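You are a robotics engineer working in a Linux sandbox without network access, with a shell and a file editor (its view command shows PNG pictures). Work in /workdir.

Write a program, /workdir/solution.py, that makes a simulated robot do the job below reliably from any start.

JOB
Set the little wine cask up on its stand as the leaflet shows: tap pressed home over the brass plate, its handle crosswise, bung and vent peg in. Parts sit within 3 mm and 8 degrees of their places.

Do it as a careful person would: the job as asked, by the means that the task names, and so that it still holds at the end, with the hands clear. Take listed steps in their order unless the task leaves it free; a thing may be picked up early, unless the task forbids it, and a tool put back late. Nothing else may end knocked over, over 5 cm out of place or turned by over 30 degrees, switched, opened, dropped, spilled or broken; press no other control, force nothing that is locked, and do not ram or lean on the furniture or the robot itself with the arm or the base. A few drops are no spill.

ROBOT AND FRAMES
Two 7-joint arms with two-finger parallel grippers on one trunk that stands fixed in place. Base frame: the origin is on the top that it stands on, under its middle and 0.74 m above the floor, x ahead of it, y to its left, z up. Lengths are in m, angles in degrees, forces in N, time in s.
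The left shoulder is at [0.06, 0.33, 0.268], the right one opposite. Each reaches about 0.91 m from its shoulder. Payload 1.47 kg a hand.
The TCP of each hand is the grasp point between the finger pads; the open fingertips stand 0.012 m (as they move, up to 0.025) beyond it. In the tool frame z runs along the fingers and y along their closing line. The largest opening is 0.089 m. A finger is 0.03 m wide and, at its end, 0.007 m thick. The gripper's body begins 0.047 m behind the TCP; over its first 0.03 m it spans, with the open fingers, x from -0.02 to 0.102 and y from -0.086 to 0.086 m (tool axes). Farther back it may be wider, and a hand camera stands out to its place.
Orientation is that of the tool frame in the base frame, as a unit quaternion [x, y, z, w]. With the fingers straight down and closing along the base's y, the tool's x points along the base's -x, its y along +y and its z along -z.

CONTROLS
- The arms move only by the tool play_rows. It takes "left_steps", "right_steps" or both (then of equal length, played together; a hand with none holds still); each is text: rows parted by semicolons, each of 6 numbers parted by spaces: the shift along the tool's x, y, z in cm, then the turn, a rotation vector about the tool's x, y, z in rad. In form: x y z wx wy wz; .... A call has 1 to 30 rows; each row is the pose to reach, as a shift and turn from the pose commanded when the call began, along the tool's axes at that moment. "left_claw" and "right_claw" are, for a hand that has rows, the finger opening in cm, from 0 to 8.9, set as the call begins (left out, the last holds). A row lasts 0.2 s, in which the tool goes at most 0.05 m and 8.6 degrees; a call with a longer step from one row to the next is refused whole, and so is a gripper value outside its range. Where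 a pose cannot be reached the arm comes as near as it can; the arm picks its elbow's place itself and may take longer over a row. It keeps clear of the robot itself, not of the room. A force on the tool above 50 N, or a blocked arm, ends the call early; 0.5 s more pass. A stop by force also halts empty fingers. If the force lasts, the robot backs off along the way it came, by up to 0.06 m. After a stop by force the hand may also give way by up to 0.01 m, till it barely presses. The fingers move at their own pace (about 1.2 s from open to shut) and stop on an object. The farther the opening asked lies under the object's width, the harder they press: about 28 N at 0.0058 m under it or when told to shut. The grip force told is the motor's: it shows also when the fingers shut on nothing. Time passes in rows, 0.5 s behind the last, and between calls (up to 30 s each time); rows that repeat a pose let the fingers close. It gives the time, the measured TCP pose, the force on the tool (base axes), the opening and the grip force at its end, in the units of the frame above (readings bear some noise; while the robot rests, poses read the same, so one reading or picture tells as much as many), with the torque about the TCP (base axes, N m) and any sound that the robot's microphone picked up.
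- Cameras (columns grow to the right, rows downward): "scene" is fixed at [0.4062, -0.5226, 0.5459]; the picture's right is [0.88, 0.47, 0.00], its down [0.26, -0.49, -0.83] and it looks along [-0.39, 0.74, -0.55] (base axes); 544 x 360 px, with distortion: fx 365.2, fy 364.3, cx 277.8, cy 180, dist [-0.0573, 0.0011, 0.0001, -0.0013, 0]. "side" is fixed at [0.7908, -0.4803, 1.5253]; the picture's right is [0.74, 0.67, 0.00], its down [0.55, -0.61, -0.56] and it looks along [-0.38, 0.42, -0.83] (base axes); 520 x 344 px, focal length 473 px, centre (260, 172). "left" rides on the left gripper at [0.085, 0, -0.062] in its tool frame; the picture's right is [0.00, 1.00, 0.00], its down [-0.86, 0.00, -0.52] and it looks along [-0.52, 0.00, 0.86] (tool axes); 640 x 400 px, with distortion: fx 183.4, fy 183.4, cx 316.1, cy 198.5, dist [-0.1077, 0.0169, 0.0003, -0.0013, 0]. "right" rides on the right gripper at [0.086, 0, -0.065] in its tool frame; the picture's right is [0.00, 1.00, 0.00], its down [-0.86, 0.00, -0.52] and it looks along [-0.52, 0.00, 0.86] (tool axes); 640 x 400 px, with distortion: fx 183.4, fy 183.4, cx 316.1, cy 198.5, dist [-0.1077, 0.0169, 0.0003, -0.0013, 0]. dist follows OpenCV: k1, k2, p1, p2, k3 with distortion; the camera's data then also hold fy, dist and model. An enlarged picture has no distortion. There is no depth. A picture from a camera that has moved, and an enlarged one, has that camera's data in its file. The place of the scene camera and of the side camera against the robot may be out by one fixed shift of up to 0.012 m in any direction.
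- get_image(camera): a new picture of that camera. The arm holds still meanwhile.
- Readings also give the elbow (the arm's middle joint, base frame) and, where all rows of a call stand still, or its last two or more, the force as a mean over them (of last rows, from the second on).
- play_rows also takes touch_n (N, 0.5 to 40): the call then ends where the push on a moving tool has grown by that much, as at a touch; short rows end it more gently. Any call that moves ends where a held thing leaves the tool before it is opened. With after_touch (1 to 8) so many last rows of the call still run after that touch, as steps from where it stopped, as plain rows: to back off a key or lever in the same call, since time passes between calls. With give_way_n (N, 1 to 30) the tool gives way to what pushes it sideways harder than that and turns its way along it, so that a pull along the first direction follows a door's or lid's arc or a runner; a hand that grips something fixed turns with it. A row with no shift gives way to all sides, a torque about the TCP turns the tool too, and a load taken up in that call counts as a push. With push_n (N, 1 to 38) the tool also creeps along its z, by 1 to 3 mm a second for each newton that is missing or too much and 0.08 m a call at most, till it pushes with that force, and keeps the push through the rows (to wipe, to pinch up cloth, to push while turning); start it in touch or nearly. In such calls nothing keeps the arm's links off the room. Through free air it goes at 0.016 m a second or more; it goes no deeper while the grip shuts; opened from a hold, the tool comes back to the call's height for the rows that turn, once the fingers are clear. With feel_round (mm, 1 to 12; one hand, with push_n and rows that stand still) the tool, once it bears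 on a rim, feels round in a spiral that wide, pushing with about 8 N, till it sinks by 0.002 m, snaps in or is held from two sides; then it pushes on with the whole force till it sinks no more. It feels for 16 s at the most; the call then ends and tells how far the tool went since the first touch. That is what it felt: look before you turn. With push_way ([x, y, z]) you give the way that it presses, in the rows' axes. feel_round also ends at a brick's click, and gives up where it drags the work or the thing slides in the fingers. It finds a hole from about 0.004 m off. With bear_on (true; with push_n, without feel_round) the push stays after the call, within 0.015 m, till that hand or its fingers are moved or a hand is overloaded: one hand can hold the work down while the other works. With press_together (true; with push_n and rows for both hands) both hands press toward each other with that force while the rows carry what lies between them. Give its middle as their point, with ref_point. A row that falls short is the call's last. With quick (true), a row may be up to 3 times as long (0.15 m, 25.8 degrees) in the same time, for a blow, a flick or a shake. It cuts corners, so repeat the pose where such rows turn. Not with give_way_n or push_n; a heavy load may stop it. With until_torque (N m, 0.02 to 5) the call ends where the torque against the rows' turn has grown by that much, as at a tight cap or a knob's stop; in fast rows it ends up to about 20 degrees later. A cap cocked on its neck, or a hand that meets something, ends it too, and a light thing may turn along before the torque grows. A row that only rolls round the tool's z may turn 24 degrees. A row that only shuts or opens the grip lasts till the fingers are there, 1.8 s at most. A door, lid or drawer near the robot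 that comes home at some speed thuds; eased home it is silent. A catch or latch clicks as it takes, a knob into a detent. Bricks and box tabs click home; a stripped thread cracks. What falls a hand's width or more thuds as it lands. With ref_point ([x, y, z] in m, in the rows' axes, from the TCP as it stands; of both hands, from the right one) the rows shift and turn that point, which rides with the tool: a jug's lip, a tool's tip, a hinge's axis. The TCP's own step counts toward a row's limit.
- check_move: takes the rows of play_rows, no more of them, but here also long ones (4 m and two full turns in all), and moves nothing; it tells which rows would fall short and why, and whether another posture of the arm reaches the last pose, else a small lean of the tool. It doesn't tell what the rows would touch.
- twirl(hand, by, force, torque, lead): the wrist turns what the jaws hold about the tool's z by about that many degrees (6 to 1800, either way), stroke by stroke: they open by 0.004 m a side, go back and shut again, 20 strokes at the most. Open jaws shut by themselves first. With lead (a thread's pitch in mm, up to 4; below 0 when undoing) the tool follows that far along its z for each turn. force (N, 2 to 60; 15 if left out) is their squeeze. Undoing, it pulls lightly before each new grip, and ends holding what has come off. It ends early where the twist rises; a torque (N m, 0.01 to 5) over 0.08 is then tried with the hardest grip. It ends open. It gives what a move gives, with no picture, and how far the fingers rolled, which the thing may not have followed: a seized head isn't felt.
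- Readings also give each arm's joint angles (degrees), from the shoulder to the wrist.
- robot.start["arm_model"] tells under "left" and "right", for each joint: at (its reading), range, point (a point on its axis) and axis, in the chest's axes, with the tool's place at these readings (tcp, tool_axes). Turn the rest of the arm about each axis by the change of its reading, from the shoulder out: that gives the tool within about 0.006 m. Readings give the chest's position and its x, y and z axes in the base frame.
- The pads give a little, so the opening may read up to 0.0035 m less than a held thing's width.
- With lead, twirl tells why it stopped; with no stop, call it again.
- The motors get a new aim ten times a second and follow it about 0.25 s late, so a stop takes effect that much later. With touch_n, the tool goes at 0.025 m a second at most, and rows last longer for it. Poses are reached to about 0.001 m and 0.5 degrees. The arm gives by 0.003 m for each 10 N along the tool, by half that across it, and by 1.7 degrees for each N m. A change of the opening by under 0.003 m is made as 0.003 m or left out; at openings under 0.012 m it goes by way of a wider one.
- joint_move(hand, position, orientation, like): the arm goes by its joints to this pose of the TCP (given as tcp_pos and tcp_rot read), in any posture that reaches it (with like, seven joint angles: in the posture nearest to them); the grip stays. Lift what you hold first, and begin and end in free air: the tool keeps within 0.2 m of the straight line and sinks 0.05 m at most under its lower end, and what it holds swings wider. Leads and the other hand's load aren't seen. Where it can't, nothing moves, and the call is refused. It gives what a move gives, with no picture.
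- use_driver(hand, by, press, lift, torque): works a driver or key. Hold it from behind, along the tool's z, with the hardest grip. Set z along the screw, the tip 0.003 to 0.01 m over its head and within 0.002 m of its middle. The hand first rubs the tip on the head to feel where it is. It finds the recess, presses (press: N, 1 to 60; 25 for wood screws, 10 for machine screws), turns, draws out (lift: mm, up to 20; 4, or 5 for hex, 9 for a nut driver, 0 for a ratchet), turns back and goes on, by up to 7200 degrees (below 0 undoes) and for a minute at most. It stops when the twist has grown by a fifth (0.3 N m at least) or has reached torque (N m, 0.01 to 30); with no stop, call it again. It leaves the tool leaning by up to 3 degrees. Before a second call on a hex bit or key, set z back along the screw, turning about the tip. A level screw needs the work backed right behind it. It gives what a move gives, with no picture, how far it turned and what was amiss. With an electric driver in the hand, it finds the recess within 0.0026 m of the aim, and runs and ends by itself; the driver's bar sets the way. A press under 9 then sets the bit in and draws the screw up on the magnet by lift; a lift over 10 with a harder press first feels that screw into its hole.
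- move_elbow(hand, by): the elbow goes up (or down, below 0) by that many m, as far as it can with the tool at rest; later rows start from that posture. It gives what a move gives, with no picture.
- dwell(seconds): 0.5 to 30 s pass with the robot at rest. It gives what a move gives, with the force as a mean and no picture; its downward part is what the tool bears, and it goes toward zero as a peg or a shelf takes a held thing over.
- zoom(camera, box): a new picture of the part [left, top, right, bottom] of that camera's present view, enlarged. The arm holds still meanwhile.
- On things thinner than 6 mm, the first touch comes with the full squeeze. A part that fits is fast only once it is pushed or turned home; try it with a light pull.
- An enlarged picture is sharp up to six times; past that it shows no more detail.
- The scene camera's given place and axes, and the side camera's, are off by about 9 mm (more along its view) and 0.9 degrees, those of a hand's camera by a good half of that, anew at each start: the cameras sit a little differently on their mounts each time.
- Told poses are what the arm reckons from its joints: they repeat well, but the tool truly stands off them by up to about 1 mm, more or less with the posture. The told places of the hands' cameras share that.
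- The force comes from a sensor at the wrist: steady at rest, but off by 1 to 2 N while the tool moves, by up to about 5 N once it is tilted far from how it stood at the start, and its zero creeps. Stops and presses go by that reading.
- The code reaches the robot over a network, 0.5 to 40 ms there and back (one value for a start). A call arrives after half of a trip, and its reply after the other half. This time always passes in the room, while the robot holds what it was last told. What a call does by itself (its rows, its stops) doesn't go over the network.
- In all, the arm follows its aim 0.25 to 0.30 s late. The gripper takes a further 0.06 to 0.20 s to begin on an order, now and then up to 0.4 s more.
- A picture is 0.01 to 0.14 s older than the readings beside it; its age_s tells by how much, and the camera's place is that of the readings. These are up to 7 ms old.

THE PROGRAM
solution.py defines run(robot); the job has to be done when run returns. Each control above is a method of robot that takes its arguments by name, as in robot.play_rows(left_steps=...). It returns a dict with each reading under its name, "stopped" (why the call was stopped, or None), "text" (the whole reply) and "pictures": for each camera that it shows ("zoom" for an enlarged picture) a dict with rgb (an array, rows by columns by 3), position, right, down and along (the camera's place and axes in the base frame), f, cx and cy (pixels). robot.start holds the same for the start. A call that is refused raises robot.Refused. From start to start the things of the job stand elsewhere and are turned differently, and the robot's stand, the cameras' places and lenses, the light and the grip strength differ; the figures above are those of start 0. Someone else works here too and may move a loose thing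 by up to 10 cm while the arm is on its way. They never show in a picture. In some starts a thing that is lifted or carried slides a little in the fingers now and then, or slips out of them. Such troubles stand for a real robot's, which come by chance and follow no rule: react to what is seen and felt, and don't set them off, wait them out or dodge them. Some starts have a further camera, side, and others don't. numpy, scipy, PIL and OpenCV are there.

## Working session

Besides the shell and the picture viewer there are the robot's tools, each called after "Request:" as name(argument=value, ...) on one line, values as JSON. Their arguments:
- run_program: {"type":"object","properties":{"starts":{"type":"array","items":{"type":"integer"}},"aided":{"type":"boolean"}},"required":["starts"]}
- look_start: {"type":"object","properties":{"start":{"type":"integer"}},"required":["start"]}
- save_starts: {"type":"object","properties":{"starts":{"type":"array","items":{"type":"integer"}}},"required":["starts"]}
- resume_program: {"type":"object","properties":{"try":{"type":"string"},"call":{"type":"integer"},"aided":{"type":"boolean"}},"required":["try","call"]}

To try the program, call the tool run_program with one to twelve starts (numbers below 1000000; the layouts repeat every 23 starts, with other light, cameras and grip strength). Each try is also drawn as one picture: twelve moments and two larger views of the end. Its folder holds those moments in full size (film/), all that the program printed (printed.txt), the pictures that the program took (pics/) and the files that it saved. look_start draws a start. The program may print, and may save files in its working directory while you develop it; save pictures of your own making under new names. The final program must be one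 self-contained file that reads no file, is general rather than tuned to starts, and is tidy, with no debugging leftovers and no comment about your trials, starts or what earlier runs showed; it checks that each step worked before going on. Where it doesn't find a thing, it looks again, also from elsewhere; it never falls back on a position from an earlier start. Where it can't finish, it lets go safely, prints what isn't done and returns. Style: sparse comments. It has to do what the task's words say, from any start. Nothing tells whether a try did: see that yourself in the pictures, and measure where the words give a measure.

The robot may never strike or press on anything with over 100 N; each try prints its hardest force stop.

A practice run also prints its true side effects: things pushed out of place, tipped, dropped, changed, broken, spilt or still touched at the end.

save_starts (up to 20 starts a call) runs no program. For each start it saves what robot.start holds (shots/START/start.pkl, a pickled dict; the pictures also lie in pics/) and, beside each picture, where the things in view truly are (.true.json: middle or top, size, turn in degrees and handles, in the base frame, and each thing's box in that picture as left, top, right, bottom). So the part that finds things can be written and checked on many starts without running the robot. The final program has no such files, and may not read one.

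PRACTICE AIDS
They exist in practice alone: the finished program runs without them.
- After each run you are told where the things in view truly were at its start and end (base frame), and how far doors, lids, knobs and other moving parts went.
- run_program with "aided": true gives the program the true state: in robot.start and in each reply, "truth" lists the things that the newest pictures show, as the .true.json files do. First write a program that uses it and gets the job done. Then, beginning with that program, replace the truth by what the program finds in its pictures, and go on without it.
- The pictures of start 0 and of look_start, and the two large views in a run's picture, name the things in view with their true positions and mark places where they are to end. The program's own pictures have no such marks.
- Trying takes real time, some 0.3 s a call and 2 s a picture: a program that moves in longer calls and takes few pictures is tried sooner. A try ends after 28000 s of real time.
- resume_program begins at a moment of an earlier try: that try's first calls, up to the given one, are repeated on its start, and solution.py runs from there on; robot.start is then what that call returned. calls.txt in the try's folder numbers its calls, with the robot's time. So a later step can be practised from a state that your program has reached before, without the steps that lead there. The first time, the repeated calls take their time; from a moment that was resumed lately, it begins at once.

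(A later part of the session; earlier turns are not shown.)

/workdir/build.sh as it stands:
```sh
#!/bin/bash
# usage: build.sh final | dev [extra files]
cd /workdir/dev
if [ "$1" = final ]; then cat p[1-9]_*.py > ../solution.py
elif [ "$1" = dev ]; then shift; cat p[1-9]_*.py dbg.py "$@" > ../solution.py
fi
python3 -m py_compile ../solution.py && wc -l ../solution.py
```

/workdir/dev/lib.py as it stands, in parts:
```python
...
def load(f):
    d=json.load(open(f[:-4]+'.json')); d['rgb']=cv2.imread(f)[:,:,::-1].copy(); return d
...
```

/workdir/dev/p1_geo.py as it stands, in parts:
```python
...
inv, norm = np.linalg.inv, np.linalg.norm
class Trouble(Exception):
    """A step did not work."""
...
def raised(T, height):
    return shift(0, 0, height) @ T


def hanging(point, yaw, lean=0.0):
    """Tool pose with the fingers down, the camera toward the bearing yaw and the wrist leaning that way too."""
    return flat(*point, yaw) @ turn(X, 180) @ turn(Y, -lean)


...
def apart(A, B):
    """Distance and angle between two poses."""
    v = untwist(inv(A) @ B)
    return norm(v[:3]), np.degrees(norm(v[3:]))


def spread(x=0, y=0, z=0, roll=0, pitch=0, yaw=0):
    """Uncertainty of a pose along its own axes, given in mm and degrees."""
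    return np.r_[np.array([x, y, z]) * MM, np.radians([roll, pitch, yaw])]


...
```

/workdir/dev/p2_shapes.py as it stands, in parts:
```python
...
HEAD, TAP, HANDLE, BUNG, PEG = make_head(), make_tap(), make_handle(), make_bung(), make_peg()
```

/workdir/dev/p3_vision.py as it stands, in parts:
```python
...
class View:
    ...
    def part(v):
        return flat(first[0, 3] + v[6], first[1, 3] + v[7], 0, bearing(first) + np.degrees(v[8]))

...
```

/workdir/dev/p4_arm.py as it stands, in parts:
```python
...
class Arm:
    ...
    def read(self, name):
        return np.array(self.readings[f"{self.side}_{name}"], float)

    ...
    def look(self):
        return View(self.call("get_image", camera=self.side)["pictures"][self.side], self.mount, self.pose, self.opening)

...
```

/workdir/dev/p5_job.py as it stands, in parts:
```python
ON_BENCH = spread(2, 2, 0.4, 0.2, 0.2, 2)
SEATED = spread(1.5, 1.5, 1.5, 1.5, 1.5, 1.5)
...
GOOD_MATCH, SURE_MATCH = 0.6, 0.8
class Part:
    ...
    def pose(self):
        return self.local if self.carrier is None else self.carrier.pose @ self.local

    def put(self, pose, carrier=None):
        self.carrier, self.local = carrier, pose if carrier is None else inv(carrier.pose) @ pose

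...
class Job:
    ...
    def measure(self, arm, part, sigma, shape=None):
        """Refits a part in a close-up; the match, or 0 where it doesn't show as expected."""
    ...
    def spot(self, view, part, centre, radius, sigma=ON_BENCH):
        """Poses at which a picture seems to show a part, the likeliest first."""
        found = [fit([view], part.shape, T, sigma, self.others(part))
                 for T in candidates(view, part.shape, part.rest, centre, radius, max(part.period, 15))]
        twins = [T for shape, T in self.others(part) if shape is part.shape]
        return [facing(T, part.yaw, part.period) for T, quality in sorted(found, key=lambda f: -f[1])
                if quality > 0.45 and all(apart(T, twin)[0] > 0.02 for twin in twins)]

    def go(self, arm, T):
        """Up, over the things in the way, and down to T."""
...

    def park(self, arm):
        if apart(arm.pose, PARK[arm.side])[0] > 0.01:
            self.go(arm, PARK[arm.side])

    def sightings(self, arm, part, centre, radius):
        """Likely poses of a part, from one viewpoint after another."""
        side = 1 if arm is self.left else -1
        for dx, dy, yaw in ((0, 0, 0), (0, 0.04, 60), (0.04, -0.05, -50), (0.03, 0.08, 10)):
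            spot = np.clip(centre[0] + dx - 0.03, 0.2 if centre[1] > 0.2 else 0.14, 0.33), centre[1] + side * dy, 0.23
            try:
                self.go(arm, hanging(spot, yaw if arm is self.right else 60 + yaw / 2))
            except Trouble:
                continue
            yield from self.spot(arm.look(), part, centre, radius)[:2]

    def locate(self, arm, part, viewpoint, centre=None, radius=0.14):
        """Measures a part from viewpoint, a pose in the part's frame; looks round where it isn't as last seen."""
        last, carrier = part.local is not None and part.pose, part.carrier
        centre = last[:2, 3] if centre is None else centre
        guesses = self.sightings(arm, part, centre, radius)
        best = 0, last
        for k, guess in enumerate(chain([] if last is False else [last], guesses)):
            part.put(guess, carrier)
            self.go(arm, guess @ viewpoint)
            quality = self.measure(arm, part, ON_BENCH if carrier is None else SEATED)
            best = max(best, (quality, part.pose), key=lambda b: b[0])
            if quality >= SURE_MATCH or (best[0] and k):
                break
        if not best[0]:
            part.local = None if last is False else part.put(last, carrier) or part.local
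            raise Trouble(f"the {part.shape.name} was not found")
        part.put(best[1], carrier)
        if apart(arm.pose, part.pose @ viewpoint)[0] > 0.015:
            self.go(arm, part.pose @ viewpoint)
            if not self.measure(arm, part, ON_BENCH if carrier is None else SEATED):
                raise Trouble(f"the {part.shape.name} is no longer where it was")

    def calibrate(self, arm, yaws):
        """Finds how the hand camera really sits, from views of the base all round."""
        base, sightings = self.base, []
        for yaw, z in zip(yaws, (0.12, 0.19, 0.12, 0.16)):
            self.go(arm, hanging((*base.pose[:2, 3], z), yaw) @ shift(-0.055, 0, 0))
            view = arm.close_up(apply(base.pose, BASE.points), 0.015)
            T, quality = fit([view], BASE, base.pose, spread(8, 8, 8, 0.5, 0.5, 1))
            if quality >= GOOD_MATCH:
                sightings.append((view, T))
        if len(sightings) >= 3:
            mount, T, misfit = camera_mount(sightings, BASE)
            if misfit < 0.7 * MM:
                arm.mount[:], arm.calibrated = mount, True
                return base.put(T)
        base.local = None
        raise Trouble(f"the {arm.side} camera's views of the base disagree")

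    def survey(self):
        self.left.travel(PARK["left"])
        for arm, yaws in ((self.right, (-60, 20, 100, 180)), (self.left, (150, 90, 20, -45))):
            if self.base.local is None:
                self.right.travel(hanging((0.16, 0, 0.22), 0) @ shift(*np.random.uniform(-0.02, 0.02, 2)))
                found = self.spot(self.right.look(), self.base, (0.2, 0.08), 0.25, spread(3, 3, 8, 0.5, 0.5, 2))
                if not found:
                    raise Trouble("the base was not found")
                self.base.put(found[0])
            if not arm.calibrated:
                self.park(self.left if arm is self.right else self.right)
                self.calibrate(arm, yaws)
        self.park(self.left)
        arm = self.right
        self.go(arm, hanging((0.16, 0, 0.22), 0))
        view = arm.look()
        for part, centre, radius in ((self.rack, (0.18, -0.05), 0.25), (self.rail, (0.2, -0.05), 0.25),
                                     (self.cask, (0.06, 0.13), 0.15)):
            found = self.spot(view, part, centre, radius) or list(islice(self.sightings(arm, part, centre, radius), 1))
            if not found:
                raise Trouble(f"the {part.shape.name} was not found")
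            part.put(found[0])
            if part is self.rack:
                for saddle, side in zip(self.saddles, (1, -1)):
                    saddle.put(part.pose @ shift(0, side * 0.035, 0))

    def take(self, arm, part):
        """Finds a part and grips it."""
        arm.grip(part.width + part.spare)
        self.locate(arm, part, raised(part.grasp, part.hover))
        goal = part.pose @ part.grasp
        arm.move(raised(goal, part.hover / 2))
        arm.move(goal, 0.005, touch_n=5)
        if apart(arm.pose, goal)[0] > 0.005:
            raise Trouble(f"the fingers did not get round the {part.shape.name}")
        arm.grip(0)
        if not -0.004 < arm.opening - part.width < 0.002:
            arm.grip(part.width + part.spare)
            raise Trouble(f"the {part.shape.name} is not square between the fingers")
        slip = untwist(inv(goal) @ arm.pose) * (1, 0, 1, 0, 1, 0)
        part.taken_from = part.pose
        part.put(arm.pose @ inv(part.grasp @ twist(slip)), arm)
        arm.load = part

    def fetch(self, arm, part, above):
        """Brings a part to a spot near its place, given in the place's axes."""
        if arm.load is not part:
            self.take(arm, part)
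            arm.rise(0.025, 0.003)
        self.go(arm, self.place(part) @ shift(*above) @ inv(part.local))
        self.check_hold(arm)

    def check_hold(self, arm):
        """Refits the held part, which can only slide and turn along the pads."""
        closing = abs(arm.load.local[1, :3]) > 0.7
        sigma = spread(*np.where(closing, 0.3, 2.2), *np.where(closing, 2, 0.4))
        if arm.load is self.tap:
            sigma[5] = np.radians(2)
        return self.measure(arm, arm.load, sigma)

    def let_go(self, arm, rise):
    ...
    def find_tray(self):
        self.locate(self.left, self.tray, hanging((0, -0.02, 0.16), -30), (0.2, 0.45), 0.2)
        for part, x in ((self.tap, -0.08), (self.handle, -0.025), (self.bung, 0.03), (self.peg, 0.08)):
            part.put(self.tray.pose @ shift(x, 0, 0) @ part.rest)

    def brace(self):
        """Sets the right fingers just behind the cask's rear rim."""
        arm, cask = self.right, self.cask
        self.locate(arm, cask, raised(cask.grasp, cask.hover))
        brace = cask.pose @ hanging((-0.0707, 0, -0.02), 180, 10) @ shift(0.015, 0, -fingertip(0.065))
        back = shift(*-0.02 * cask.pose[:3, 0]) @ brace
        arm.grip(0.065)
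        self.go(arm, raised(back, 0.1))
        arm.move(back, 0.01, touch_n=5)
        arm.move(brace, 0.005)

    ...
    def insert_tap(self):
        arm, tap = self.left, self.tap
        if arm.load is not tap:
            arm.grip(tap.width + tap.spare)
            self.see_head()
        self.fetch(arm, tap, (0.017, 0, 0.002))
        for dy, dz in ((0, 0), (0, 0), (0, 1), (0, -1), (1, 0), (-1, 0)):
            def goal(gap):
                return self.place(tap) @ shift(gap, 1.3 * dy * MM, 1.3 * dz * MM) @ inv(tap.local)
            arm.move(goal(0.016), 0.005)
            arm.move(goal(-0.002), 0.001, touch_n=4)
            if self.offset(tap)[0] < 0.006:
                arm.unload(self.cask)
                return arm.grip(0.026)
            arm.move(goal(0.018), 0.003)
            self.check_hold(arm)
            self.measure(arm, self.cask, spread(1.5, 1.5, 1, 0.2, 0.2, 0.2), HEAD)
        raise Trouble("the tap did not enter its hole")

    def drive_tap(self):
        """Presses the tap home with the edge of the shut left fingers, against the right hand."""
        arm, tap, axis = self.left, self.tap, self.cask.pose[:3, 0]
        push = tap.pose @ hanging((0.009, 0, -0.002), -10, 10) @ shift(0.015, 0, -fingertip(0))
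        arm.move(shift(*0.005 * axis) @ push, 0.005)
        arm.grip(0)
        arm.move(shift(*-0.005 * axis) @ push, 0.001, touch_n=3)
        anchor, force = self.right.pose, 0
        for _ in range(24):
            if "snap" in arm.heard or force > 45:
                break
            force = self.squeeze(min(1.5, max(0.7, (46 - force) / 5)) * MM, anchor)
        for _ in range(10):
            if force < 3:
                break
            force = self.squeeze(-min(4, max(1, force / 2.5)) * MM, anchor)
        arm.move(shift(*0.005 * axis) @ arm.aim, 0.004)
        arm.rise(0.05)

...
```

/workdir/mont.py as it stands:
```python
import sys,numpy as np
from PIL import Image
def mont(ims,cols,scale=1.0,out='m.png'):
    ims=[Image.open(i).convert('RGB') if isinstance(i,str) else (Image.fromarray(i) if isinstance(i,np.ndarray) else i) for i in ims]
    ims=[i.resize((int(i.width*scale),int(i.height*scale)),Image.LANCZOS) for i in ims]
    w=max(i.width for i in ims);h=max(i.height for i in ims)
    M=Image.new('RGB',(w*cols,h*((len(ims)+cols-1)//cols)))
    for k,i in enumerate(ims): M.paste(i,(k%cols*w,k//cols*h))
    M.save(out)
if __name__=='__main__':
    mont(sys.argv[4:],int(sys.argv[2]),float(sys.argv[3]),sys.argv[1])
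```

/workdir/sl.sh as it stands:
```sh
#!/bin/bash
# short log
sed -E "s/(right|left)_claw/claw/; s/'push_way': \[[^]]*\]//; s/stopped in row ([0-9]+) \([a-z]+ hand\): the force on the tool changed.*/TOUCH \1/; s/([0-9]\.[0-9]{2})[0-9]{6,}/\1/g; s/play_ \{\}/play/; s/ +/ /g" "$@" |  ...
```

```bash
cd /workdir; ./sl.sh runs/019_start0/log.txt | grep -v "^ #" | cut -c1-190| head -90; ./sl.sh runs/019_start0/log.txt | tail -22 | cut -c1-200
```

```text
>> survey #0
 fit001 base views [3] (197.7 117.2 -9.2 | yaw 79.39 tilt 0.07) m 0.89 moved [1.76 2.65 -9.22 | -0.07 0.03 -1.42]
 fit002 base views [3] (188.6 67.7 -8.5 | yaw -100.43 tilt 0.12) m 0.71 moved [-2.02 -4.26 -8.47 | 0.11 -0.05 -0.53]
 fit003 base views [3] (103.9 -100.6 1.0 | yaw 179.17 tilt 0.11) m 0.52 moved [-1.39 0.59 1.05 | 0.07 -0.08 -0.12]
 fit004 base views [3] (210.6 113.5 -2.6 | yaw 89.46 tilt 0.05) m 0.52 moved [1.00 1.88 -2.64 | -0.00 0.05 -1.45]
>> calibrate #3
 fit005 base views [5] (201.6 124.9 -8.8 | yaw 79.53 tilt 0.18) m 0.86 moved [8.30 -2.41 0.44 | 0.02 -0.21 0.14]
 fit006 base views [7] (198.9 113.7 -8.7 | yaw 79.39 tilt 0.08) m 0.82 moved [-3.18 -1.84 0.54 | -0.01 -0.07 0.00]
 fit007 base views [9] (209.7 109.8 -8.6 | yaw 79.40 tilt 0.07) m 0.83 moved [-5.01 -13.21 0.59 | 0.11 0.03 0.01]
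 fit008 base views [11] (215.5 119.3 -8.8 | yaw 79.45 tilt 0.23) m 0.88 moved [5.42 -17.17 0.44 | 0.10 -0.26 0.05]
 mount [-1.20 -2.04 -11.68 | 0.25 -0.03 0.01] (206.9 118.0 0.0 | yaw 79.42 tilt 0.00) misfit 0.16
>> calibrate #12
 fit009 base views [17] (215.3 114.8 -14.0 | yaw 79.38 tilt 0.24) m 0.85 moved [-1.63 -8.83 -14.02 | 0.04 -0.23 -0.04]
 fit010 base views [19] (209.5 110.4 -14.0 | yaw 79.38 tilt 0.09) m 0.81 moved [-7.03 -3.92 -14.05 | -0.08 -0.03 -0.04]
 fit011 base views [21] (200.9 114.8 -13.7 | yaw 79.24 tilt 0.07) m 0.81 moved [-4.31 5.25 -13.65 | -0.02 0.07 -0.17]
 fit012 base views [23] (202.1 122.9 -13.9 | yaw 79.39 tilt 0.05) m 0.82 moved [3.90 5.62 -13.94 | -0.03 -0.03 -0.03]
 mount [0.36 0.22 -16.01 | -0.07 -0.28 -0.17] (208.2 118.1 0.0 | yaw 79.38 tilt 0.00) misfit 0.18
 fit013 rack views [27] (124.4 -119.2 0.0 | yaw 90.19 tilt 0.02) m 0.76 moved [-1.63 0.68 0.04 | -0.02 0.02 -1.91]
 fit014 rack views [27] (138.7 -119.2 0.0 | yaw 89.24 tilt 0.01) m 0.55 moved [-1.68 -1.30 0.02 | 0.00 0.01 1.52]
 fit015 rack views [27] (124.3 -106.0 0.0 | yaw 88.73 tilt 0.00) m 0.61 moved [-1.00 0.64 0.05 | -0.00 -0.00 1.01]
 fit016 rack views [27] (124.2 -120.2 -0.1 | yaw 89.82 tilt 0.02) m 0.74 moved [9.81 1.16 -0.14 | -0.00 0.02 2.10]
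 fit017 rail views [27] (277.3 -100.9 -0.0 | yaw 77.56 tilt 0.01) m 0.66 moved [1.55 0.55 -0.04 | -0.01 -0.00 -0.57]
 fit018 rail views [27] (274.1 -115.5 -0.0 | yaw 77.58 tilt 0.02) m 0.53 moved [1.80 1.30 -0.04 | -0.02 0.00 -0.54]
 fit019 rail views [27] (271.3 -128.3 -0.0 | yaw 77.61 tilt 0.02) m 0.53 moved [1.40 1.56 -0.03 | -0.02 0.00 -0.51]
 fit020 rail views [27] (281.0 -84.2 -0.0 | yaw 77.49 tilt 0.02) m 0.50 moved [0.51 1.62 -0.02 | -0.01 -0.00 -0.63]
 fit021 cask views [27] (59.3 223.1 58.0 | yaw 64.11 tilt 0.01) m 0.45 moved [1.26 -1.34 -0.03 | 0.01 0.00 -0.28]
 fit022 cask views [27] (-17.0 -3.9 58.0 | yaw 92.21 tilt 0.01) m 0.49 moved [1.14 -0.53 0.01 | 0.00 0.01 1.30]
 fit023 cask views [27] (55.7 105.7 58.0 | yaw 76.04 tilt 0.01) m 0.45 moved [0.81 -0.50 -0.02 | 0.00 0.01 0.28]
 fit024 cask views [27] (25.4 66.7 58.0 | yaw 58.83 tilt 0.02) m 0.49 moved [-0.47 -0.73 0.01 | 0.00 -0.02 2.01]
== after survey #27
>> set_on_base saddle #27
>> take saddle #27
>> locate saddle #28
 fit025 saddle views [30] (159.5 -120.0 -0.2 | yaw -90.24 tilt 0.05) m 0.84 moved [0.97 0.15 -0.21 | -0.01 -0.04 -0.44]
 fit026 saddle views [38] (210.3 133.5 54.4 | yaw -10.80 tilt 0.16) m 0.93 moved [-0.25 0.02 -0.28 | -0.09 0.10 -0.06]
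 fit027 base views [39] (206.7 118.0 -0.1 | yaw 79.49 tilt 0.10) m 0.83 moved [-0.42 1.41 -0.08 | -0.02 -0.09 0.12]
>> lower saddle #39
 fit028 saddle views [42] (209.8 133.1 4.3 | yaw -10.40 tilt 0.31) m 0.91 moved [-0.09 0.12 0.05 | -0.10 -0.09 -0.08]
 fit029 base views [48] (206.7 118.7 -0.1 | yaw 79.51 tilt 0.14) m 0.80 moved [0.69 0.14 -0.02 | -0.03 -0.04 0.01]
 fit030 saddle views [49] (209.7 133.1 4.5 | yaw -10.26 tilt 0.11) m 0.90 moved [-0.10 -0.79 0.36 | 0.11 0.45 0.14]
== after set_on_base saddle #49 saddle [0.25 -0.30 -0.46 | -0.11 0.16 0.23]
>> set_on_base saddle #49
>> take saddle #49
>> locate saddle #49
 fit031 saddle views [52] (89.9 -119.9 0.0 | yaw -90.02 tilt 0.07) m 0.88 moved [0.68 0.57 -0.01 | 0.03 -0.03 -0.21]
 fit032 saddle views [60] (194.3 54.8 54.3 | yaw -10.58 tilt 0.28) m 0.90 moved [-0.18 0.10 -0.68 | -0.15 -0.12 -0.01]
 fit033 base views [61] (206.9 118.1 -0.4 | yaw 79.54 tilt 0.10) m 0.86 moved [-0.48 -0.28 -0.30 | -0.04 0.16 0.03]
>> lower saddle #61
 fit034 saddle views [64] (194.9 54.7 4.5 | yaw -10.71 tilt 0.28) m 0.90 moved [-0.12 -0.14 0.18 | 0.10 -0.02 -0.12]
 fit035 base views [70] (207.0 118.4 -0.2 | yaw 79.47 tilt 0.10) m 0.84 moved [0.28 -0.02 0.23 | -0.00 0.00 -0.07]
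 fit036 saddle views [71] (195.2 54.5 5.0 | yaw -10.50 tilt 0.07) m 0.91 moved [0.29 -0.44 0.49 | 0.05 0.12 0.20]
== after set_on_base saddle #71 saddle [0.11 -0.00 0.17 | 0.08 0.05 0.04]
>> set_on_base rail #71
>> take rail #71
>> locate rail #72
 fit037 rail views [74] (277.6 -100.5 -0.2 | yaw 77.42 tilt 0.03) m 0.96 moved [0.44 -0.22 -0.15 | -0.02 -0.02 -0.14]
 fit038 rail views [82] (202.6 93.3 91.4 | yaw 79.48 tilt 0.35) m 0.91 moved [-0.55 0.24 -0.64 | -0.08 0.19 -0.04]
 fit039 base views [83] (206.8 118.1 -0.2 | yaw 79.40 tilt 0.07) m 0.78 moved [-0.39 0.11 0.00 | 0.02 -0.00 -0.07]
>> lower rail #83
 fit040 rail views [86] (202.5 93.1 26.1 | yaw 79.50 tilt 0.37) m 0.89 moved [-0.28 -0.10 -0.09 | 0.17 0.01 0.02]
 fit041 base views [92] (206.8 117.8 -0.2 | yaw 79.34 tilt 0.05) m 0.82 moved [-0.29 -0.02 -0.08 | 0.02 -0.00 -0.06]
 fit042 rail views [93] (202.3 93.6 25.7 | yaw 79.44 tilt 0.42) m 0.96 moved [0.42 0.29 -0.28 | 0.20 0.09 0.01]
== after set_on_base rail #93 rail [0.41 -0.09 -1.05 | 0.10 0.40 0.11]
>> make_room #93
== after make_room #93 saddle [0.25 -0.30 -0.46 | -0.11 0.16 0.23] saddle [0.11 -0.00 0.17 | 0.08 0.05 0.04] rail [0.41 -0.09 -1.05 | 0.10 0.40 0.11]
>> set_on_base cask #93
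>> take cask #93
>> locate cask #94
 EXC #94 right joint_move (202.8 93.4 154.5 | yaw 79.61 tilt 172.25) the right arm refused: it found no way there; nothing moved | None 
!! locate the right arm refused: it found no way there; nothing moved
!! take the right arm refused: it found no way there; nothing moved
!! set_on_base the right arm refused: it found no way there; nothing moved
== after set_on_base cask #94
>> set_on_base cask #94
>> take cask #94
>> locate cask #94
 EXC #94 right joint_move (202.8 93.4 154.5 | yaw 79.61 tilt 172.25) the right arm refused: it found no way there; nothing moved | None 
!! locate the right arm refused: it found no way there; nothing moved
!! take the right arm refused: it found no way there; nothing moved
!! set_on_base the right arm refused: it found no way there; nothing moved
== after set_on_base cask #94
>> set_on_base cask #94
>> take cask #94
>> locate cask #94
 EXC #94 right joint_move (202.8 93.4 154.5 | yaw 79.61 tilt 172.25) the right arm refused: it found no way there; nothing moved | None 
!! locate the right arm refused: it found no way there; nothing moved
!! take the right arm refused: it found no way there; nothing moved
!! set_on_base the right arm refused: it found no way there; nothing moved
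== after set_on_base cask #94
 EXC #94 right joint_move (202.8 93.4 154.5 | yaw 79.61 tilt 172.25) the right arm refused: it found no way there; nothing moved | None 
!! locate the right arm refused: it found no way there; nothing moved
!! take the right arm refused: it found no way there; nothing moved
!! set_on_base the right arm refused: it found no way there; nothing moved
== after set_on_base cask #94
>> set_on_base cask #94
>> take cask #94
>> locate cask #94
 EXC #94 right joint_move (202.8 93.4 154.5 | yaw 79.61 tilt 172.25) the right arm refused: it found no way there; nothing moved | None 
!! locate the right arm refused: it found no way there; nothing moved
!! take the right arm refused: it found no way there; nothing moved
!! set_on_base the right arm refused: it found no way there; nothing moved
== after set_on_base cask #94
>> set_on_base cask #94
>> take cask #94
>> locate cask #94
 EXC #94 right joint_move (202.8 93.4 154.5 | yaw 79.61 tilt 172.25) the right arm refused: it found no way there; nothing moved | None 
!! locate the right arm refused: it found no way there; nothing moved
!! take the right arm refused: it found no way there; nothing moved
!! set_on_base the right arm refused: it found no way there; nothing moved
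== after set_on_base cask #94
 #95 t=136.3 r joint {} (329.5 -151.3 249.9 | yaw -0.12 tilt 179.68) F [-0.9 0.3 -0.5] M [-0.06 -0.11 -0.02] op 77.5/0N [ 18. -31. 14. 141. 7. 69. 27.]
```

```bash
cd /workdir; ./sl.sh runs/019_start2/log.txt | sed -n '/>> set_tap/,$p' | cut -c1-180 | head -90
```

```text
>> set_tap #124
>> brace #124
>> locate cask #124
 #125 t=186.7 r joint {} (250.5 87.0 240.4 | yaw 26.71 tilt 179.89) F [ 0.3 -0.2 -0.3] M [ 0.04 0.04 -0.01] op 77.5/0N [ 42. -3. 23. 118. 1. 65. 38.]
 fit055 cask views [126] (250.9 87.0 103.9 | yaw 116.91 tilt 0.31) m 0.84 moved [0.21 -0.02 -0.10 | -0.06 -0.00 -0.03]
 #127 t=188.4 r play_ {'claw': 6.5} (250.5 87.0 240.4 | yaw 26.71 tilt 179.84) F [ 0.5 -0.1 -0.3] M [ 0.03 0.07 -0.01] op 64.8/0N 
 #128 t=190.4 r joint {} (300.1 -10.2 223.6 | yaw -63.32 tilt 170.26) F [ 0.1 -0.3 -0.1] M [ 0.05 0.02 -0.01] op 64.8/0N [ 30. -16. 18. 135. 16. 58. 102.]
 #129 t=191.5 r play (299.8 -10.1 200.9 | yaw -63.16 tilt 170.26) F [ 0.5 -0.2 0.4] M [0.04 0.06 0. ] op 64.8/0N 
 #130 t=196.1 r play_ {'touch_n': 5} (300.0 -10.5 100.6 | yaw -63.16 tilt 170.26) F [ 0.2 -0.3 0. ] M [0.05 0.02 0. ] op 64.8/0N 
 #131 t=197.6 r play (291.2 8.2 100.4 | yaw -63.16 tilt 170.36) F [ 0.4 -0.6 0.1] M [0.1 0.05 0. ] op 64.8/0N 
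>> insert_tap #131
 #132 t=199.4 l play_ {'claw': 2.9} (244.4 445.5 159.9 | yaw 59.49 tilt 179.84) F [-0.1 -0.6 0.1] M [ 0.09 -0.03 0. ] op 29.3/0N 
 #133 t=200.8 l play (244.3 445.3 224.0 | yaw 59.59 tilt 179.74) F [0.4 0.1 0.3] M [-0.04 0.05 -0.01] op 29.3/0N 
 #134 t=202.9 l joint {} (218.6 321.2 223.8 | yaw 82.74 tilt 174.59) F [0.4 0.2 0.6] M [-0.04 0.08 -0.03] op 29.3/0N [ 56. -47. -29. 150. 158. -69. -56.]
 #135 t=204.8 l joint {} (194.0 198.3 223.4 | yaw 106.95 tilt 170.04) F [ 0.1 -0.1 0.1] M [0.01 0.02 0. ] op 29.3/0N [ 85. -42. -26. 148. 162. -62. -2.]
 #136 t=206.2 l play (194.0 198.9 153.3 | yaw 107.06 tilt 169.65) F [0.4 0.3 0.2] M [-0.04 0.08 -0.01] op 29.3/0N 
 fit056 cask head views [137] (250.2 86.5 104.1 | yaw 116.90 tilt 1.00) m 0.93 moved [-0.14 0.85 0.16 | -0.89 -0.07 -0.01]
>> take tap #137
>> locate tap #137
 #138 t=207.7 l play (193.6 198.7 224.5 | yaw 107.06 tilt 169.65) F [ 0.6 -0.2 0.3] M [ 0.02 0.09 -0.03] op 29.3/0N 
 #139 t=210.2 l joint {} (225.6 380.0 224.1 | yaw 79.75 tilt 163.93) F [ 0.6 0.2 -0.1] M [-0.05 0.09 -0.01] op 29.3/0N [ 48. -45. -51. 142. 162. -72. -87.]
 #140 t=212.2 l play (225.9 379.4 95.7 | yaw 79.54 tilt 163.95) F [0.7 0.4 0.3] M [-0.07 0.12 -0.01] op 29.3/0N 
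 fit057 tap views [141] (223.9 366.6 31.0 | yaw 89.78 tilt 2.01) m 0.90 moved [0.01 -0.27 0.22 | -0.09 -0.02 0.32]
 #142 t=213.5 l play (225.2 378.2 70.3 | yaw 79.53 tilt 164.04) F [ 1. -0.3 0. ] M [ 0.01 0.15 -0.03] op 29.3/0N 
 #143 t=215.7 l play_ {'touch_n': 5} (225.7 377.7 46.3 | yaw 79.54 tilt 164.11) F [0.5 0.2 0.4] M [-0.05 0.08 -0.01] op 29.3/0N TOUCH 6
 #144 t=217.2 l play_ {'claw': 0} (226.0 377.8 46.6 | yaw 79.53 tilt 164.04) F [1.2 0.6 1.3] M [-0.05 0.03 0.02] op 18.0/28N 
 #145 t=219.6 l play (226.1 378.3 71.2 | yaw 79.54 tilt 164.11) F [ 0.7 -0.1 -0.4] M [ 0.02 0.12 -0.03] op 18.0/28N 
 #146 t=222.0 l play (225.6 378.2 244.5 | yaw 79.54 tilt 164.11) F [ 1.2 0. -0.7] M [-0.02 0.18 -0.04] op 18.0/28N 
 #147 t=224.5 l joint {} (196.1 197.6 243.8 | yaw 106.33 tilt 165.85) F [ 0.6 0.1 -0.3] M [-0.01 0.11 -0.02] op 18.0/27N [ 84. -46. -24. 147. 163. -63. -3.]
 #148 t=226.7 l play (195.7 198.0 101.3 | yaw 106.75 tilt 165.85) F [-0.1 0. 0. ] M [0.01 0. 0.01] op 17.5/28N 
 fit058 tap views [149] (198.7 188.5 85.9 | yaw 117.40 tilt 2.03) m 0.32 moved [0.88 -0.01 0.54 | -0.01 -2.08 0.36]
 fit059 tap views [149] (197.7 189.0 85.7 | yaw 119.02 tilt 8.61) m 0.31 moved [1.84 0.67 0.38 | -0.04 -8.87 1.85]
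 #150 t=227.8 l play (196.9 197.1 99.5 | yaw 106.75 tilt 165.85) F [0. 0.1 0.2] M [0. 0.04 0. ] op 17.5/29N 
 #151 t=231.1 l play_ {'touch_n': 4} (200.8 187.9 99.5 | yaw 106.75 tilt 165.85) F [ 0.4 0.2 -0.2] M [-0.01 0.09 -0.02] op 17.5/28N TOUCH 14
 #152 t=232.5 l play (196.1 199.3 99.9 | yaw 106.75 tilt 165.85) F [ 0.6 0.5 -0.4] M [-0.07 0.11 -0.02] op 17.5/28N 
 fit060 tap views [153] (199.1 189.7 84.2 | yaw 116.81 tilt 3.05) m 0.32 moved [0.81 0.06 0.28 | 0.01 -3.20 -0.25]
 fit061 tap views [153] (202.5 183.8 81.8 | yaw 121.02 tilt 11.91) m 0.40 moved [-5.93 -0.24 -2.15 | -0.27 -12.18 3.72]
 fit062 cask head views [154] (249.5 86.3 104.0 | yaw 116.92 tilt 1.00) m 0.29 moved [0.16 0.71 -0.13 | 0.00 0.00 0.01]
 fit063 cask head views [154] (245.9 80.8 109.8 | yaw 117.02 tilt 0.94) m 0.51 moved [-3.12 6.23 5.76 | 0.04 -0.23 0.12]
 #155 t=233.8 l play (196.9 196.9 99.8 | yaw 106.75 tilt 165.85) F [ 0.5 0.1 -0.4] M [-0.02 0.09 -0.03] op 17.5/28N 
 #156 t=237.5 l play_ {'touch_n': 4} (201.4 187.4 99.0 | yaw 106.75 tilt 165.85) F [ 0.3 1.1 -0.5] M [-0.07 0.09 -0.02] op 17.5/28N TOUCH 15
 #157 t=238.9 l play_ {'claw': 2.6} (201.4 187.4 98.9 | yaw 106.75 tilt 165.85) F [0.5 0.1 0.1] M [-0.02 0.08 -0.01] op 25.9/0N 
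>> drive_tap #157
 #158 t=240.5 l play (193.3 207.6 102.5 | yaw 106.56 tilt 169.87) F [-0.1 -0.1 0.4] M [0.01 0.01 0.01] op 25.9/0N 
 #159 t=241.9 l play_ {'claw': 0} (193.3 207.6 102.5 | yaw 106.56 tilt 169.87) F [ 0.1 -0.2 0.3] M [0.02 0.03 0. ] op 0.0/22N 
 #160 t=244.5 l play_ {'touch_n': 3} (197.8 198.7 103.2 | yaw 106.56 tilt 169.87) F [0.5 0.2 0.4] M [-0.06 0.09 -0.01] op 0.0/22N 
 #161 t=245.4 l play (197.9 197.6 103.2 | yaw 106.56 tilt 169.87) F [0.1 0.4 0. ] M [-0.08 0.03 0. ] op 0.0/23N 
 #162 t=246.4 l play (199.0 194.5 103.1 | yaw 106.56 tilt 169.87) F [0.7 0.1 0. ] M [-0.03 0.1 -0.01] op 0.0/23N 
 #163 t=247.4 l play (200.4 193.2 103.1 | yaw 106.56 tilt 169.87) F [0.6 0.4 0.2] M [-0.06 0.1 -0.02] op 0.0/22N 
 #164 t=248.4 l play (201.1 190.7 102.9 | yaw 106.56 tilt 169.87) F [0.2 0.3 0.1] M [-0.06 0.05 0. ] op 0.0/23N 
 #165 t=249.4 l play (202.7 188.8 102.9 | yaw 106.56 tilt 169.87) F [0. 0.5 0.4] M [-0.07 0.01 0. ] op 0.0/22N 
 #166 t=250.4 l play (203.6 186.7 102.9 | yaw 106.56 tilt 169.87) F [0.4 0.4 0.2] M [-0.08 0.06 -0.01] op 0.0/22N 
 #167 t=251.4 l play (204.3 184.4 102.9 | yaw 106.56 tilt 169.87) F [0.3 0.4 0.7] M [-0.06 0.05 -0.01] op 0.0/23N 
 #168 t=252.4 l play (205.8 182.5 102.7 | yaw 106.56 tilt 169.87) F [0.4 0.4 0.5] M [-0.07 0.07 -0.01] op 0.0/23N 
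 #169 t=253.4 l play (206.6 180.1 102.6 | yaw 106.56 tilt 169.87) F [0.1 0.5 0.3] M [-0.09 0.03 0. ] op 0.0/23N 
 #170 t=254.4 l play (207.8 178.0 103.7 | yaw 106.56 tilt 169.87) F [ 0.2 0.2 -0.2] M [-0.04 0.03 -0.01] op 0.0/23N 
 #171 t=255.4 l play (208.7 175.1 103.5 | yaw 106.56 tilt 169.87) F [ 0.4 -0.3 0. ] M [ 0.02 0.07 -0.01] op 0.0/23N 
 #172 t=256.4 l play (209.3 173.1 103.4 | yaw 106.56 tilt 169.87) F [ 0.3 0.1 -0.2] M [-0.04 0.05 -0.02] op 0.0/22N 
 #173 t=257.5 l play (210.9 171.4 103.3 | yaw 106.56 tilt 169.87) F [-0.1 0.4 0.2] M [-0.07 0. 0. ] op 0.0/22N 
 #174 t=258.5 l play (212.1 168.3 103.2 | yaw 106.56 tilt 169.87) F [ 0.4 -0.3 0.1] M [ 0.02 0.07 -0.01] op 0.0/22N 
 #175 t=259.5 l play (212.9 166.3 103.2 | yaw 106.56 tilt 169.87) F [0.5 0. 0.1] M [-0.01 0.08 -0.01] op 0.0/22N 
 #176 t=260.5 l play (214.4 164.8 103.2 | yaw 106.56 tilt 169.87) F [0.6 0.3 0.3] M [-0.06 0.09 -0.02] op 0.0/23N 
 #177 t=261.5 l play (214.6 163.5 102.9 | yaw 106.80 tilt 169.76) F [-1.3 4.9 1. ] M [-0.19 -0.04 0.08] op 0.0/22N 
 #178 t=262.5 l play (215.4 162.9 103.0 | yaw 106.80 tilt 169.76) F [-3.4 8. 3.1] M [-0.29 -0.06 0.08] op 0.0/22N 
 #179 t=263.5 l play (215.8 162.0 103.5 | yaw 106.97 tilt 169.77) F [-3.7 11.6 4.7] M [-0.34 -0.12 0.15] op 0.0/22N 
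 #180 t=264.5 l play (216.6 161.1 104.0 | yaw 106.97 tilt 169.77) F [-5.3 14.6 6.9] M [-0.37 -0.07 0.15] op 0.0/22N 
 #181 t=265.5 l play (217.1 160.2 103.3 | yaw 106.88 tilt 169.87) F [-7.1 17.7 8.1] M [-0.45 -0.14 0.16] op 0.0/22N 
 #182 t=266.5 l play (217.8 159.0 103.8 | yaw 106.97 tilt 169.92) F [-8.7 21.1 9.5] M [-0.55 -0.2 0.2 ] op 0.0/22N 
 #183 t=267.5 l play (218.3 158.2 104.5 | yaw 106.97 tilt 170.02) F [-10. 24.4 10.7] M [-0.53 -0.22 0.22] op 0.0/22N 
 #184 t=268.5 l play (218.2 158.1 102.9 | yaw 107.05 tilt 170.54) F [-11.2 27.5 10.2] M [-0.41 -0.17 0.17] op 0.0/22N 
 #185 t=269.5 l play (218.2 157.0 103.0 | yaw 106.89 tilt 170.54) F [-8.1 19. 6.3] M [-0.19 -0.13 0.11] op 0.0/22N 
 #186 t=270.5 l play (218.2 156.2 102.9 | yaw 106.72 tilt 170.18) F [-3.5 10.1 1.9] M [-0.06 -0.04 0.06] op 0.0/22N 
 #187 t=271.5 l play (218.3 155.6 103.8 | yaw 106.56 tilt 169.87) F [-0.4 1.4 0.2] M [-0.01 0.02 0. ] op 0.0/22N 
 #188 t=272.5 l play (216.3 159.2 103.2 | yaw 106.64 tilt 169.76) F [ 0.2 0.5 -0.2] M [-0.01 0.07 0. ] op 0.0/22N 
 #189 t=273.7 l play (216.2 159.8 153.6 | yaw 106.64 tilt 169.76) F [ 0.1 0.4 -0.8] M [0.06 0.05 0. ] op 0.0/22N 
 #190 t=274.9 r play (298.0 -4.6 100.9 | yaw -63.15 tilt 170.30) F [0.3 0. 0. ] M [0. 0.05 0.02] op 64.8/0N 
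 #191 t=276.5 r play (298.0 -4.6 201.3 | yaw -63.15 tilt 170.30) F [ 0. -0.6 0. ] M [ 0.1 0.01 -0.01] op 64.8/0N 
!! set_tap the tap did not snap home
== after set_tap #191 saddle [0.28 0.16 -0.10 | -0.38 -0.20 -0.20] saddle [0.18 -0.21 0.27 | -0.10 -0.35 -0.19] rail [-0.55 -0.37 -0.61 | -0.41 0.02 0.03] cask [-0.22 0.58 -0.10 | 
>> set_tap #191
>> brace #191
>> locate cask #191
 #192 t=277.5 r play (297.3 -4.8 223.1 | yaw -63.15 tilt 170.30) F [ 0.4 -0.4 0.1] M [ 0.08 0.07 -0.01] op 64.8/0N 
 EXC #192 right joint_move (297.3 -4.8 223.1 | yaw -63.15 tilt 170.30) the right arm refused: it found no way there; nothing moved | None 
!! locate the right arm refused: it found no way there; nothing moved
!! brace the right arm refused: it found no way there; nothing moved
!! set_tap the right arm refused: it found no way there; nothing moved
== after set_tap #192 saddle [0.28 0.16 -0.10 | -0.38 -0.20 -0.20] saddle [0.18 -0.21 0.27 | -0.10 -0.35 -0.19] rail [-0.55 -0.37 -0.61 | -0.41 0.02 0.03] cask [-0.22 0.58 -0.10 | 
>> set_tap #192
>> brace #192
```

```bash
cd /workdir; ./sl.sh runs/019_start3/log.txt | sed -n '/>> take tap/,/>> drive/p' | cut -c1-180 | head -50; python3 mont.py m.png 2 1 runs/019_start2/fit05[678]_0.jpg runs/019_start2/fit060_0.jpg $(ls runs/019_start3/fit0*.jpg | tail -6)
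```

```text
>> take tap #136
>> locate tap #136
 #137 t=195.0 l play (288.6 258.2 224.2 | yaw 51.76 tilt 169.99) F [-0.4 -0.1 -0.4] M [ 0. -0.04 0. ] op 28.8/0N 
 #138 t=196.8 l joint {} (225.7 379.3 223.6 | yaw 79.53 tilt 163.88) F [-0.4 -0.5 -0.4] M [ 0.05 -0.05 0.01] op 28.8/0N [ 48. -46. -51. 142. 161. -72. -87.]
 #139 t=198.7 l play (225.7 379.7 95.2 | yaw 79.54 tilt 163.95) F [-0.1 -0.1 -0.3] M [0.01 0. 0.01] op 28.8/0N 
 fit056 tap views [140] (224.8 366.8 30.3 | yaw 89.77 tilt 2.01) m 0.86 moved [0.65 -0.68 -0.46 | 0.03 -0.01 0.17]
 #141 t=200.1 l play (226.7 378.0 69.2 | yaw 79.53 tilt 163.88) F [-0.6 -0.1 -0.3] M [ 0. -0.07 0.03] op 28.8/0N 
 #142 t=202.1 l play_ {'touch_n': 5} (226.2 378.1 46.5 | yaw 79.54 tilt 163.95) F [-0.4 -0.1 0.2] M [ 0.04 -0.02 0. ] op 28.8/0N TOUCH 6
 #143 t=203.7 l play_ {'claw': 0} (226.7 378.4 46.7 | yaw 79.54 tilt 163.95) F [-0.8 -0.2 0.2] M [0.02 0.01 0.01] op 18.0/28N 
 #144 t=206.1 l play (226.7 378.3 71.1 | yaw 79.54 tilt 163.95) F [-0.3 -0.2 -0.8] M [ 0.04 -0.04 0. ] op 18.0/28N 
 #145 t=208.4 l play (226.7 378.0 244.8 | yaw 79.53 tilt 164.04) F [-0.3 -0.1 -0.9] M [ 0.01 -0.03 0.01] op 18.0/28N 
 #146 t=210.1 l joint {} (289.2 256.1 244.2 | yaw 51.79 tilt 166.01) F [-0.5 0.2 -0.9] M [-0.02 -0.05 0.01] op 18.0/28N [ 92. -33. -62. 128. 164. -71. -89.]
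 #147 t=212.3 l play (289.2 256.6 102.0 | yaw 51.75 tilt 166.02) F [-0.4 -0.2 -0.8] M [ 0.03 -0.05 0. ] op 17.6/28N 
 fit057 tap views [148] (282.2 247.7 85.6 | yaw 62.66 tilt 3.38) m 0.31 moved [-0.12 -0.03 0.44 | -0.03 -3.28 0.95]
 fit058 tap views [148] (280.2 243.3 83.3 | yaw 62.10 tilt 6.81) m 0.33 moved [-4.93 -0.36 -1.82 | 0.11 -6.71 0.40]
 #149 t=213.4 l play (288.4 255.9 100.6 | yaw 51.86 tilt 166.03) F [-0.4 0.1 -0.7] M [ 0. -0.06 0. ] op 17.6/28N 
 #150 t=216.6 l play_ {'touch_n': 4} (283.8 246.7 100.6 | yaw 51.86 tilt 166.03) F [ 0.1 0.6 -0.7] M [ 0. -0.06 0.02] op 17.6/28N TOUCH 13
 #151 t=217.7 l play_ {'claw': 2.6} (283.8 246.7 100.6 | yaw 51.86 tilt 166.03) F [-0.3 -0.1 -0.4] M [ 0. -0.02 0.01] op 25.6/0N 
>> drive_tap #151
```

View /workdir/m.png

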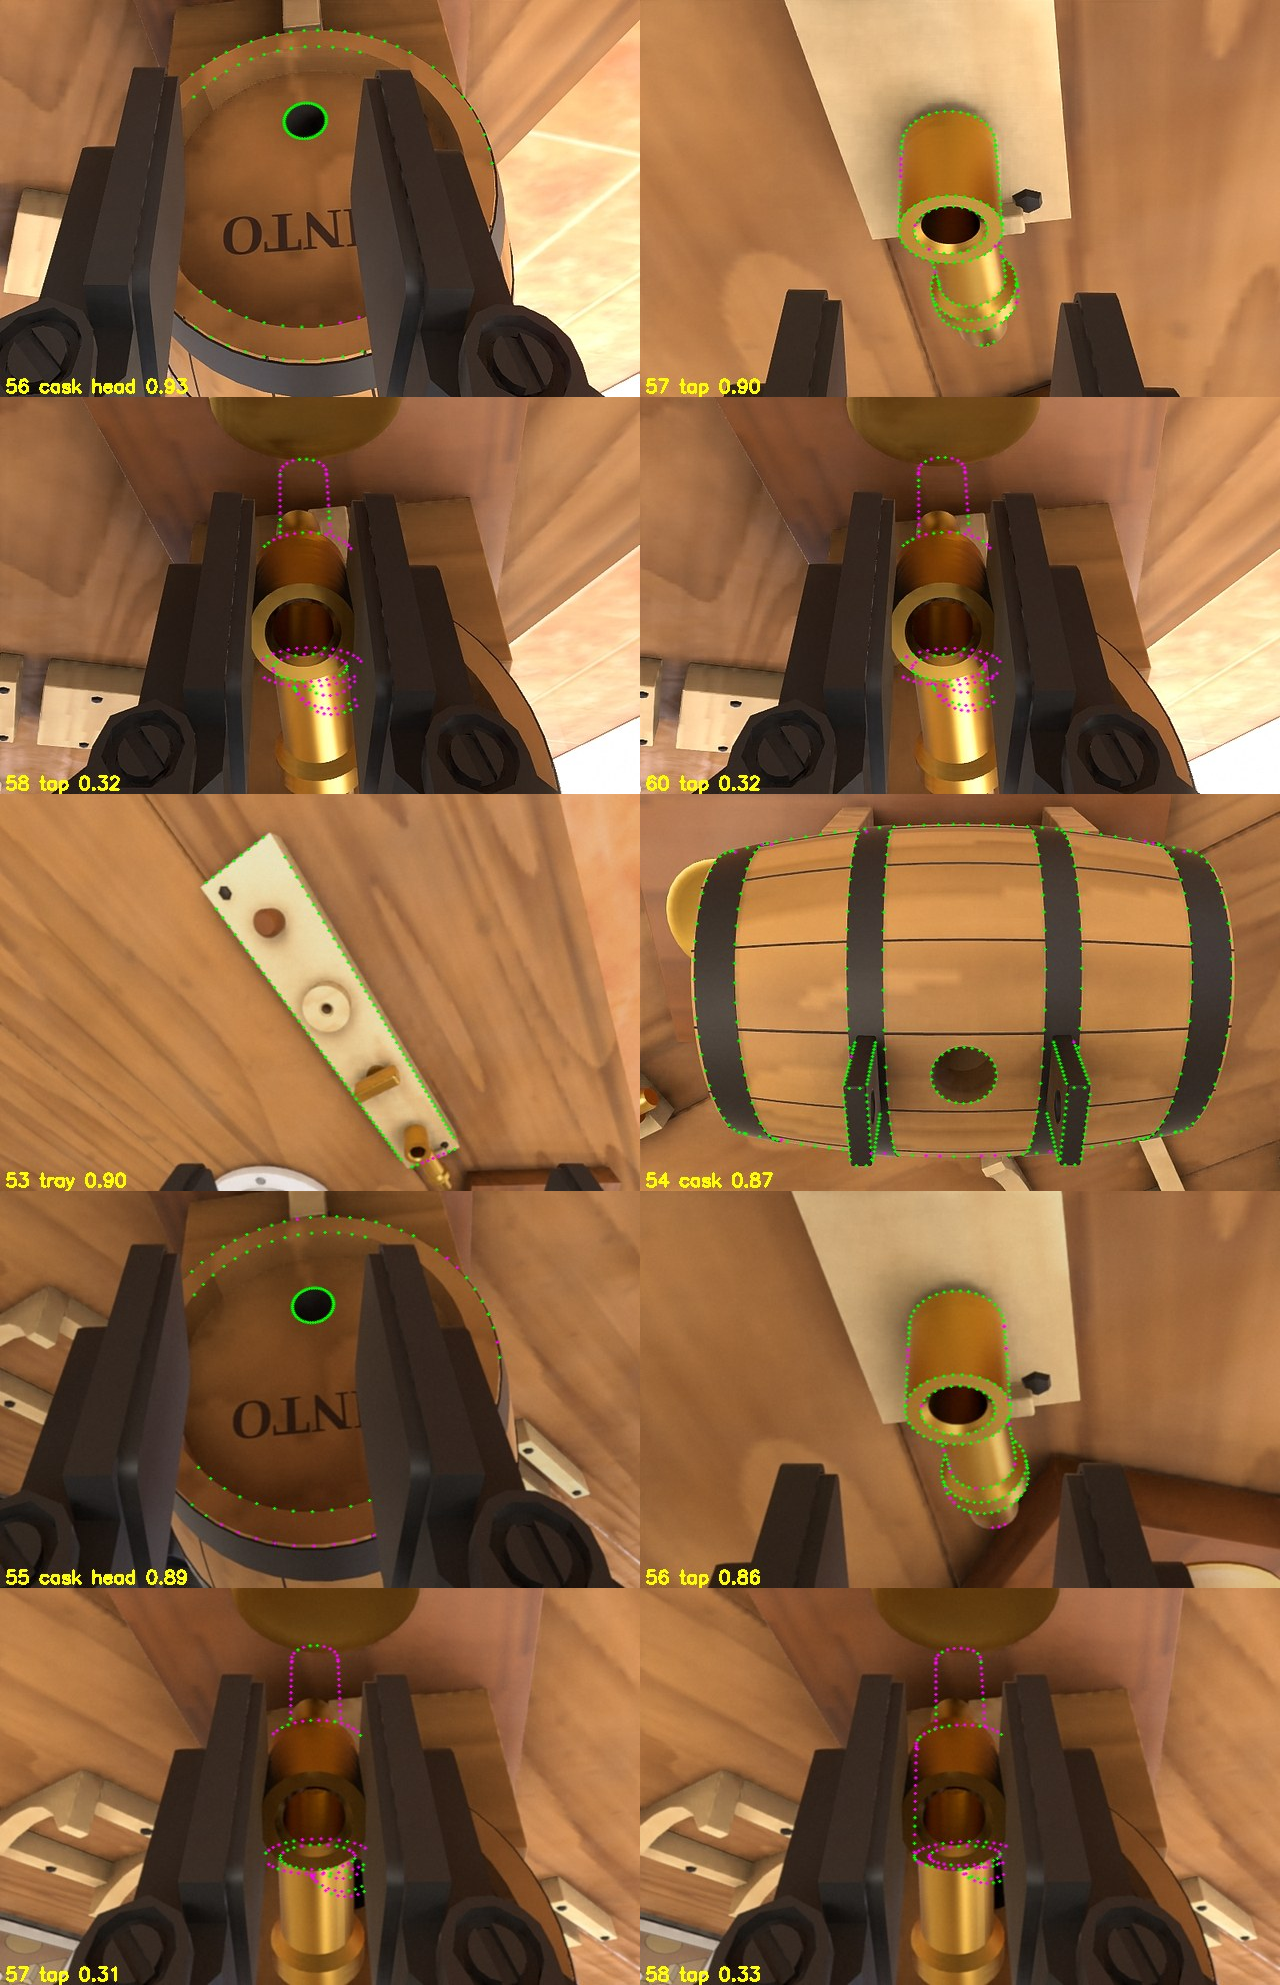

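```bash
cd /workdir/dev; python3 - <<'E'
s=open('p5_job.py').read()
def rep(a,b,cnt=1):
    global s
    assert s.count(a)>=1,a
    s=s.replace(a,b) if cnt==0 else s.replace(a,b,cnt)
a=s.index('    def locate('); b=s.index('    def calibrate')
s=s[:a]+'''    def locate(self, arm, part, viewpoint, region=None):
        """Measures a part from viewpoint, a pose in the part's frame; looks round where it isn't as last seen."""
        known = [] if part.local is None else [part.pose]
        centre, radius = (part.pose[:2, 3], 0.14) if known else region
        last, best = part.local, (0, None)
        sigma = ON_BENCH if part.carrier is None else SEATED
        for k, guess in enumerate(chain(known, self.sightings(arm, part, centre, radius))):
            part.put(guess, part.carrier)
            quality = self.attempt(self.go, arm, guess @ viewpoint) and self.measure(arm, part, sigma)
            if quality > best[0]:
                best = quality, part.local
            part.local = last
            if quality >= SURE_MATCH or (best[0] and k):
                break
        if not best[0]:
            raise Trouble(f"the {part.shape.name} was not found")
        part.local = best[1]
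        if apart(arm.pose, part.pose @ viewpoint)[0] > 0.015:
            self.go(arm, part.pose @ viewpoint)
            if not self.measure(arm, part, sigma):
                raise Trouble(f"the {part.shape.name} is no longer where it was")

'''+s[b:]
rep('''    def park(self''','''    @staticmethod
    def attempt(action, *args):
        try:
            action(*args)
        except Trouble:
            return False
        return True

    def park(self''')
rep('''            try:
                self.go(arm, hanging(spot, yaw if arm is self.right else 60 + yaw / 2))
            except Trouble:
                continue
            yield from self.spot(arm.look(), part, centre, radius)[:2]
''','''            if self.attempt(self.go, arm, hanging(spot, yaw if arm is self.right else 60 + yaw / 2)):
                yield from self.spot(arm.look(), part, centre, radius)[:2]
''')
rep('''((self.rack, (0.18, -0.05), 0.25), (self.rail, (0.2, -0.05), 0.25),
                                     (self.cask, (0.06, 0.13), 0.15)):''','''((self.rack, (0.18, -0.05), 0.25), (self.rail, (0.2, -0.05), 0.25)):''')
rep('''        self.locate(arm, part, raised(part.grasp, part.hover))
        goal''','''        self.locate(arm, part, raised(part.grasp, part.hover), ((0.08, 0.13), 0.16))
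        goal''')
rep("-30), (0.2, 0.45), 0.2)","-30), ((0.2, 0.45), 0.2))")
rep('''        return self.measure(arm, arm.load, sigma)
''','''        if not self.measure(arm, arm.load, sigma):
            raise Trouble(f"the {arm.load.shape.name} has shifted in the fingers")
''')
rep("self.fetch(arm, tap, (0.017, 0, 0.002))","self.fetch(arm, tap, (0.028, 0, 0.001))")
rep('''            self.measure(arm, self.cask, spread(1.5, 1.5, 1, 0.2, 0.2, 0.2), HEAD)
        raise''','''        raise''')
rep('''        arm, cask = self.right, self.cask
        self.locate(arm, cask, raised(cask.grasp, cask.hover))
        brace''','''        arm, cask = self.right, self.cask
        if norm(self.left.pose[:2, 3] - cask.pose[:2, 3]) < 0.25:
            self.park(self.left)
        self.locate(arm, cask, raised(cask.grasp, cask.hover))
        brace''')
rep('''        anchor, force = self.right.pose, 0
        for _ in range(24):
            if "snap" in arm.heard or force > 45:''','''        anchor, force = self.right.pose, 0
        for _ in range(24):
            if "snap" in arm.heard or force > 45 or (arm.pose - push)[:3, 3] @ axis < -0.012:''')
open('p5_job.py','w').write(s)
E
cd ..; ./build.sh dev
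```

```text
1301 ../solution.py
```

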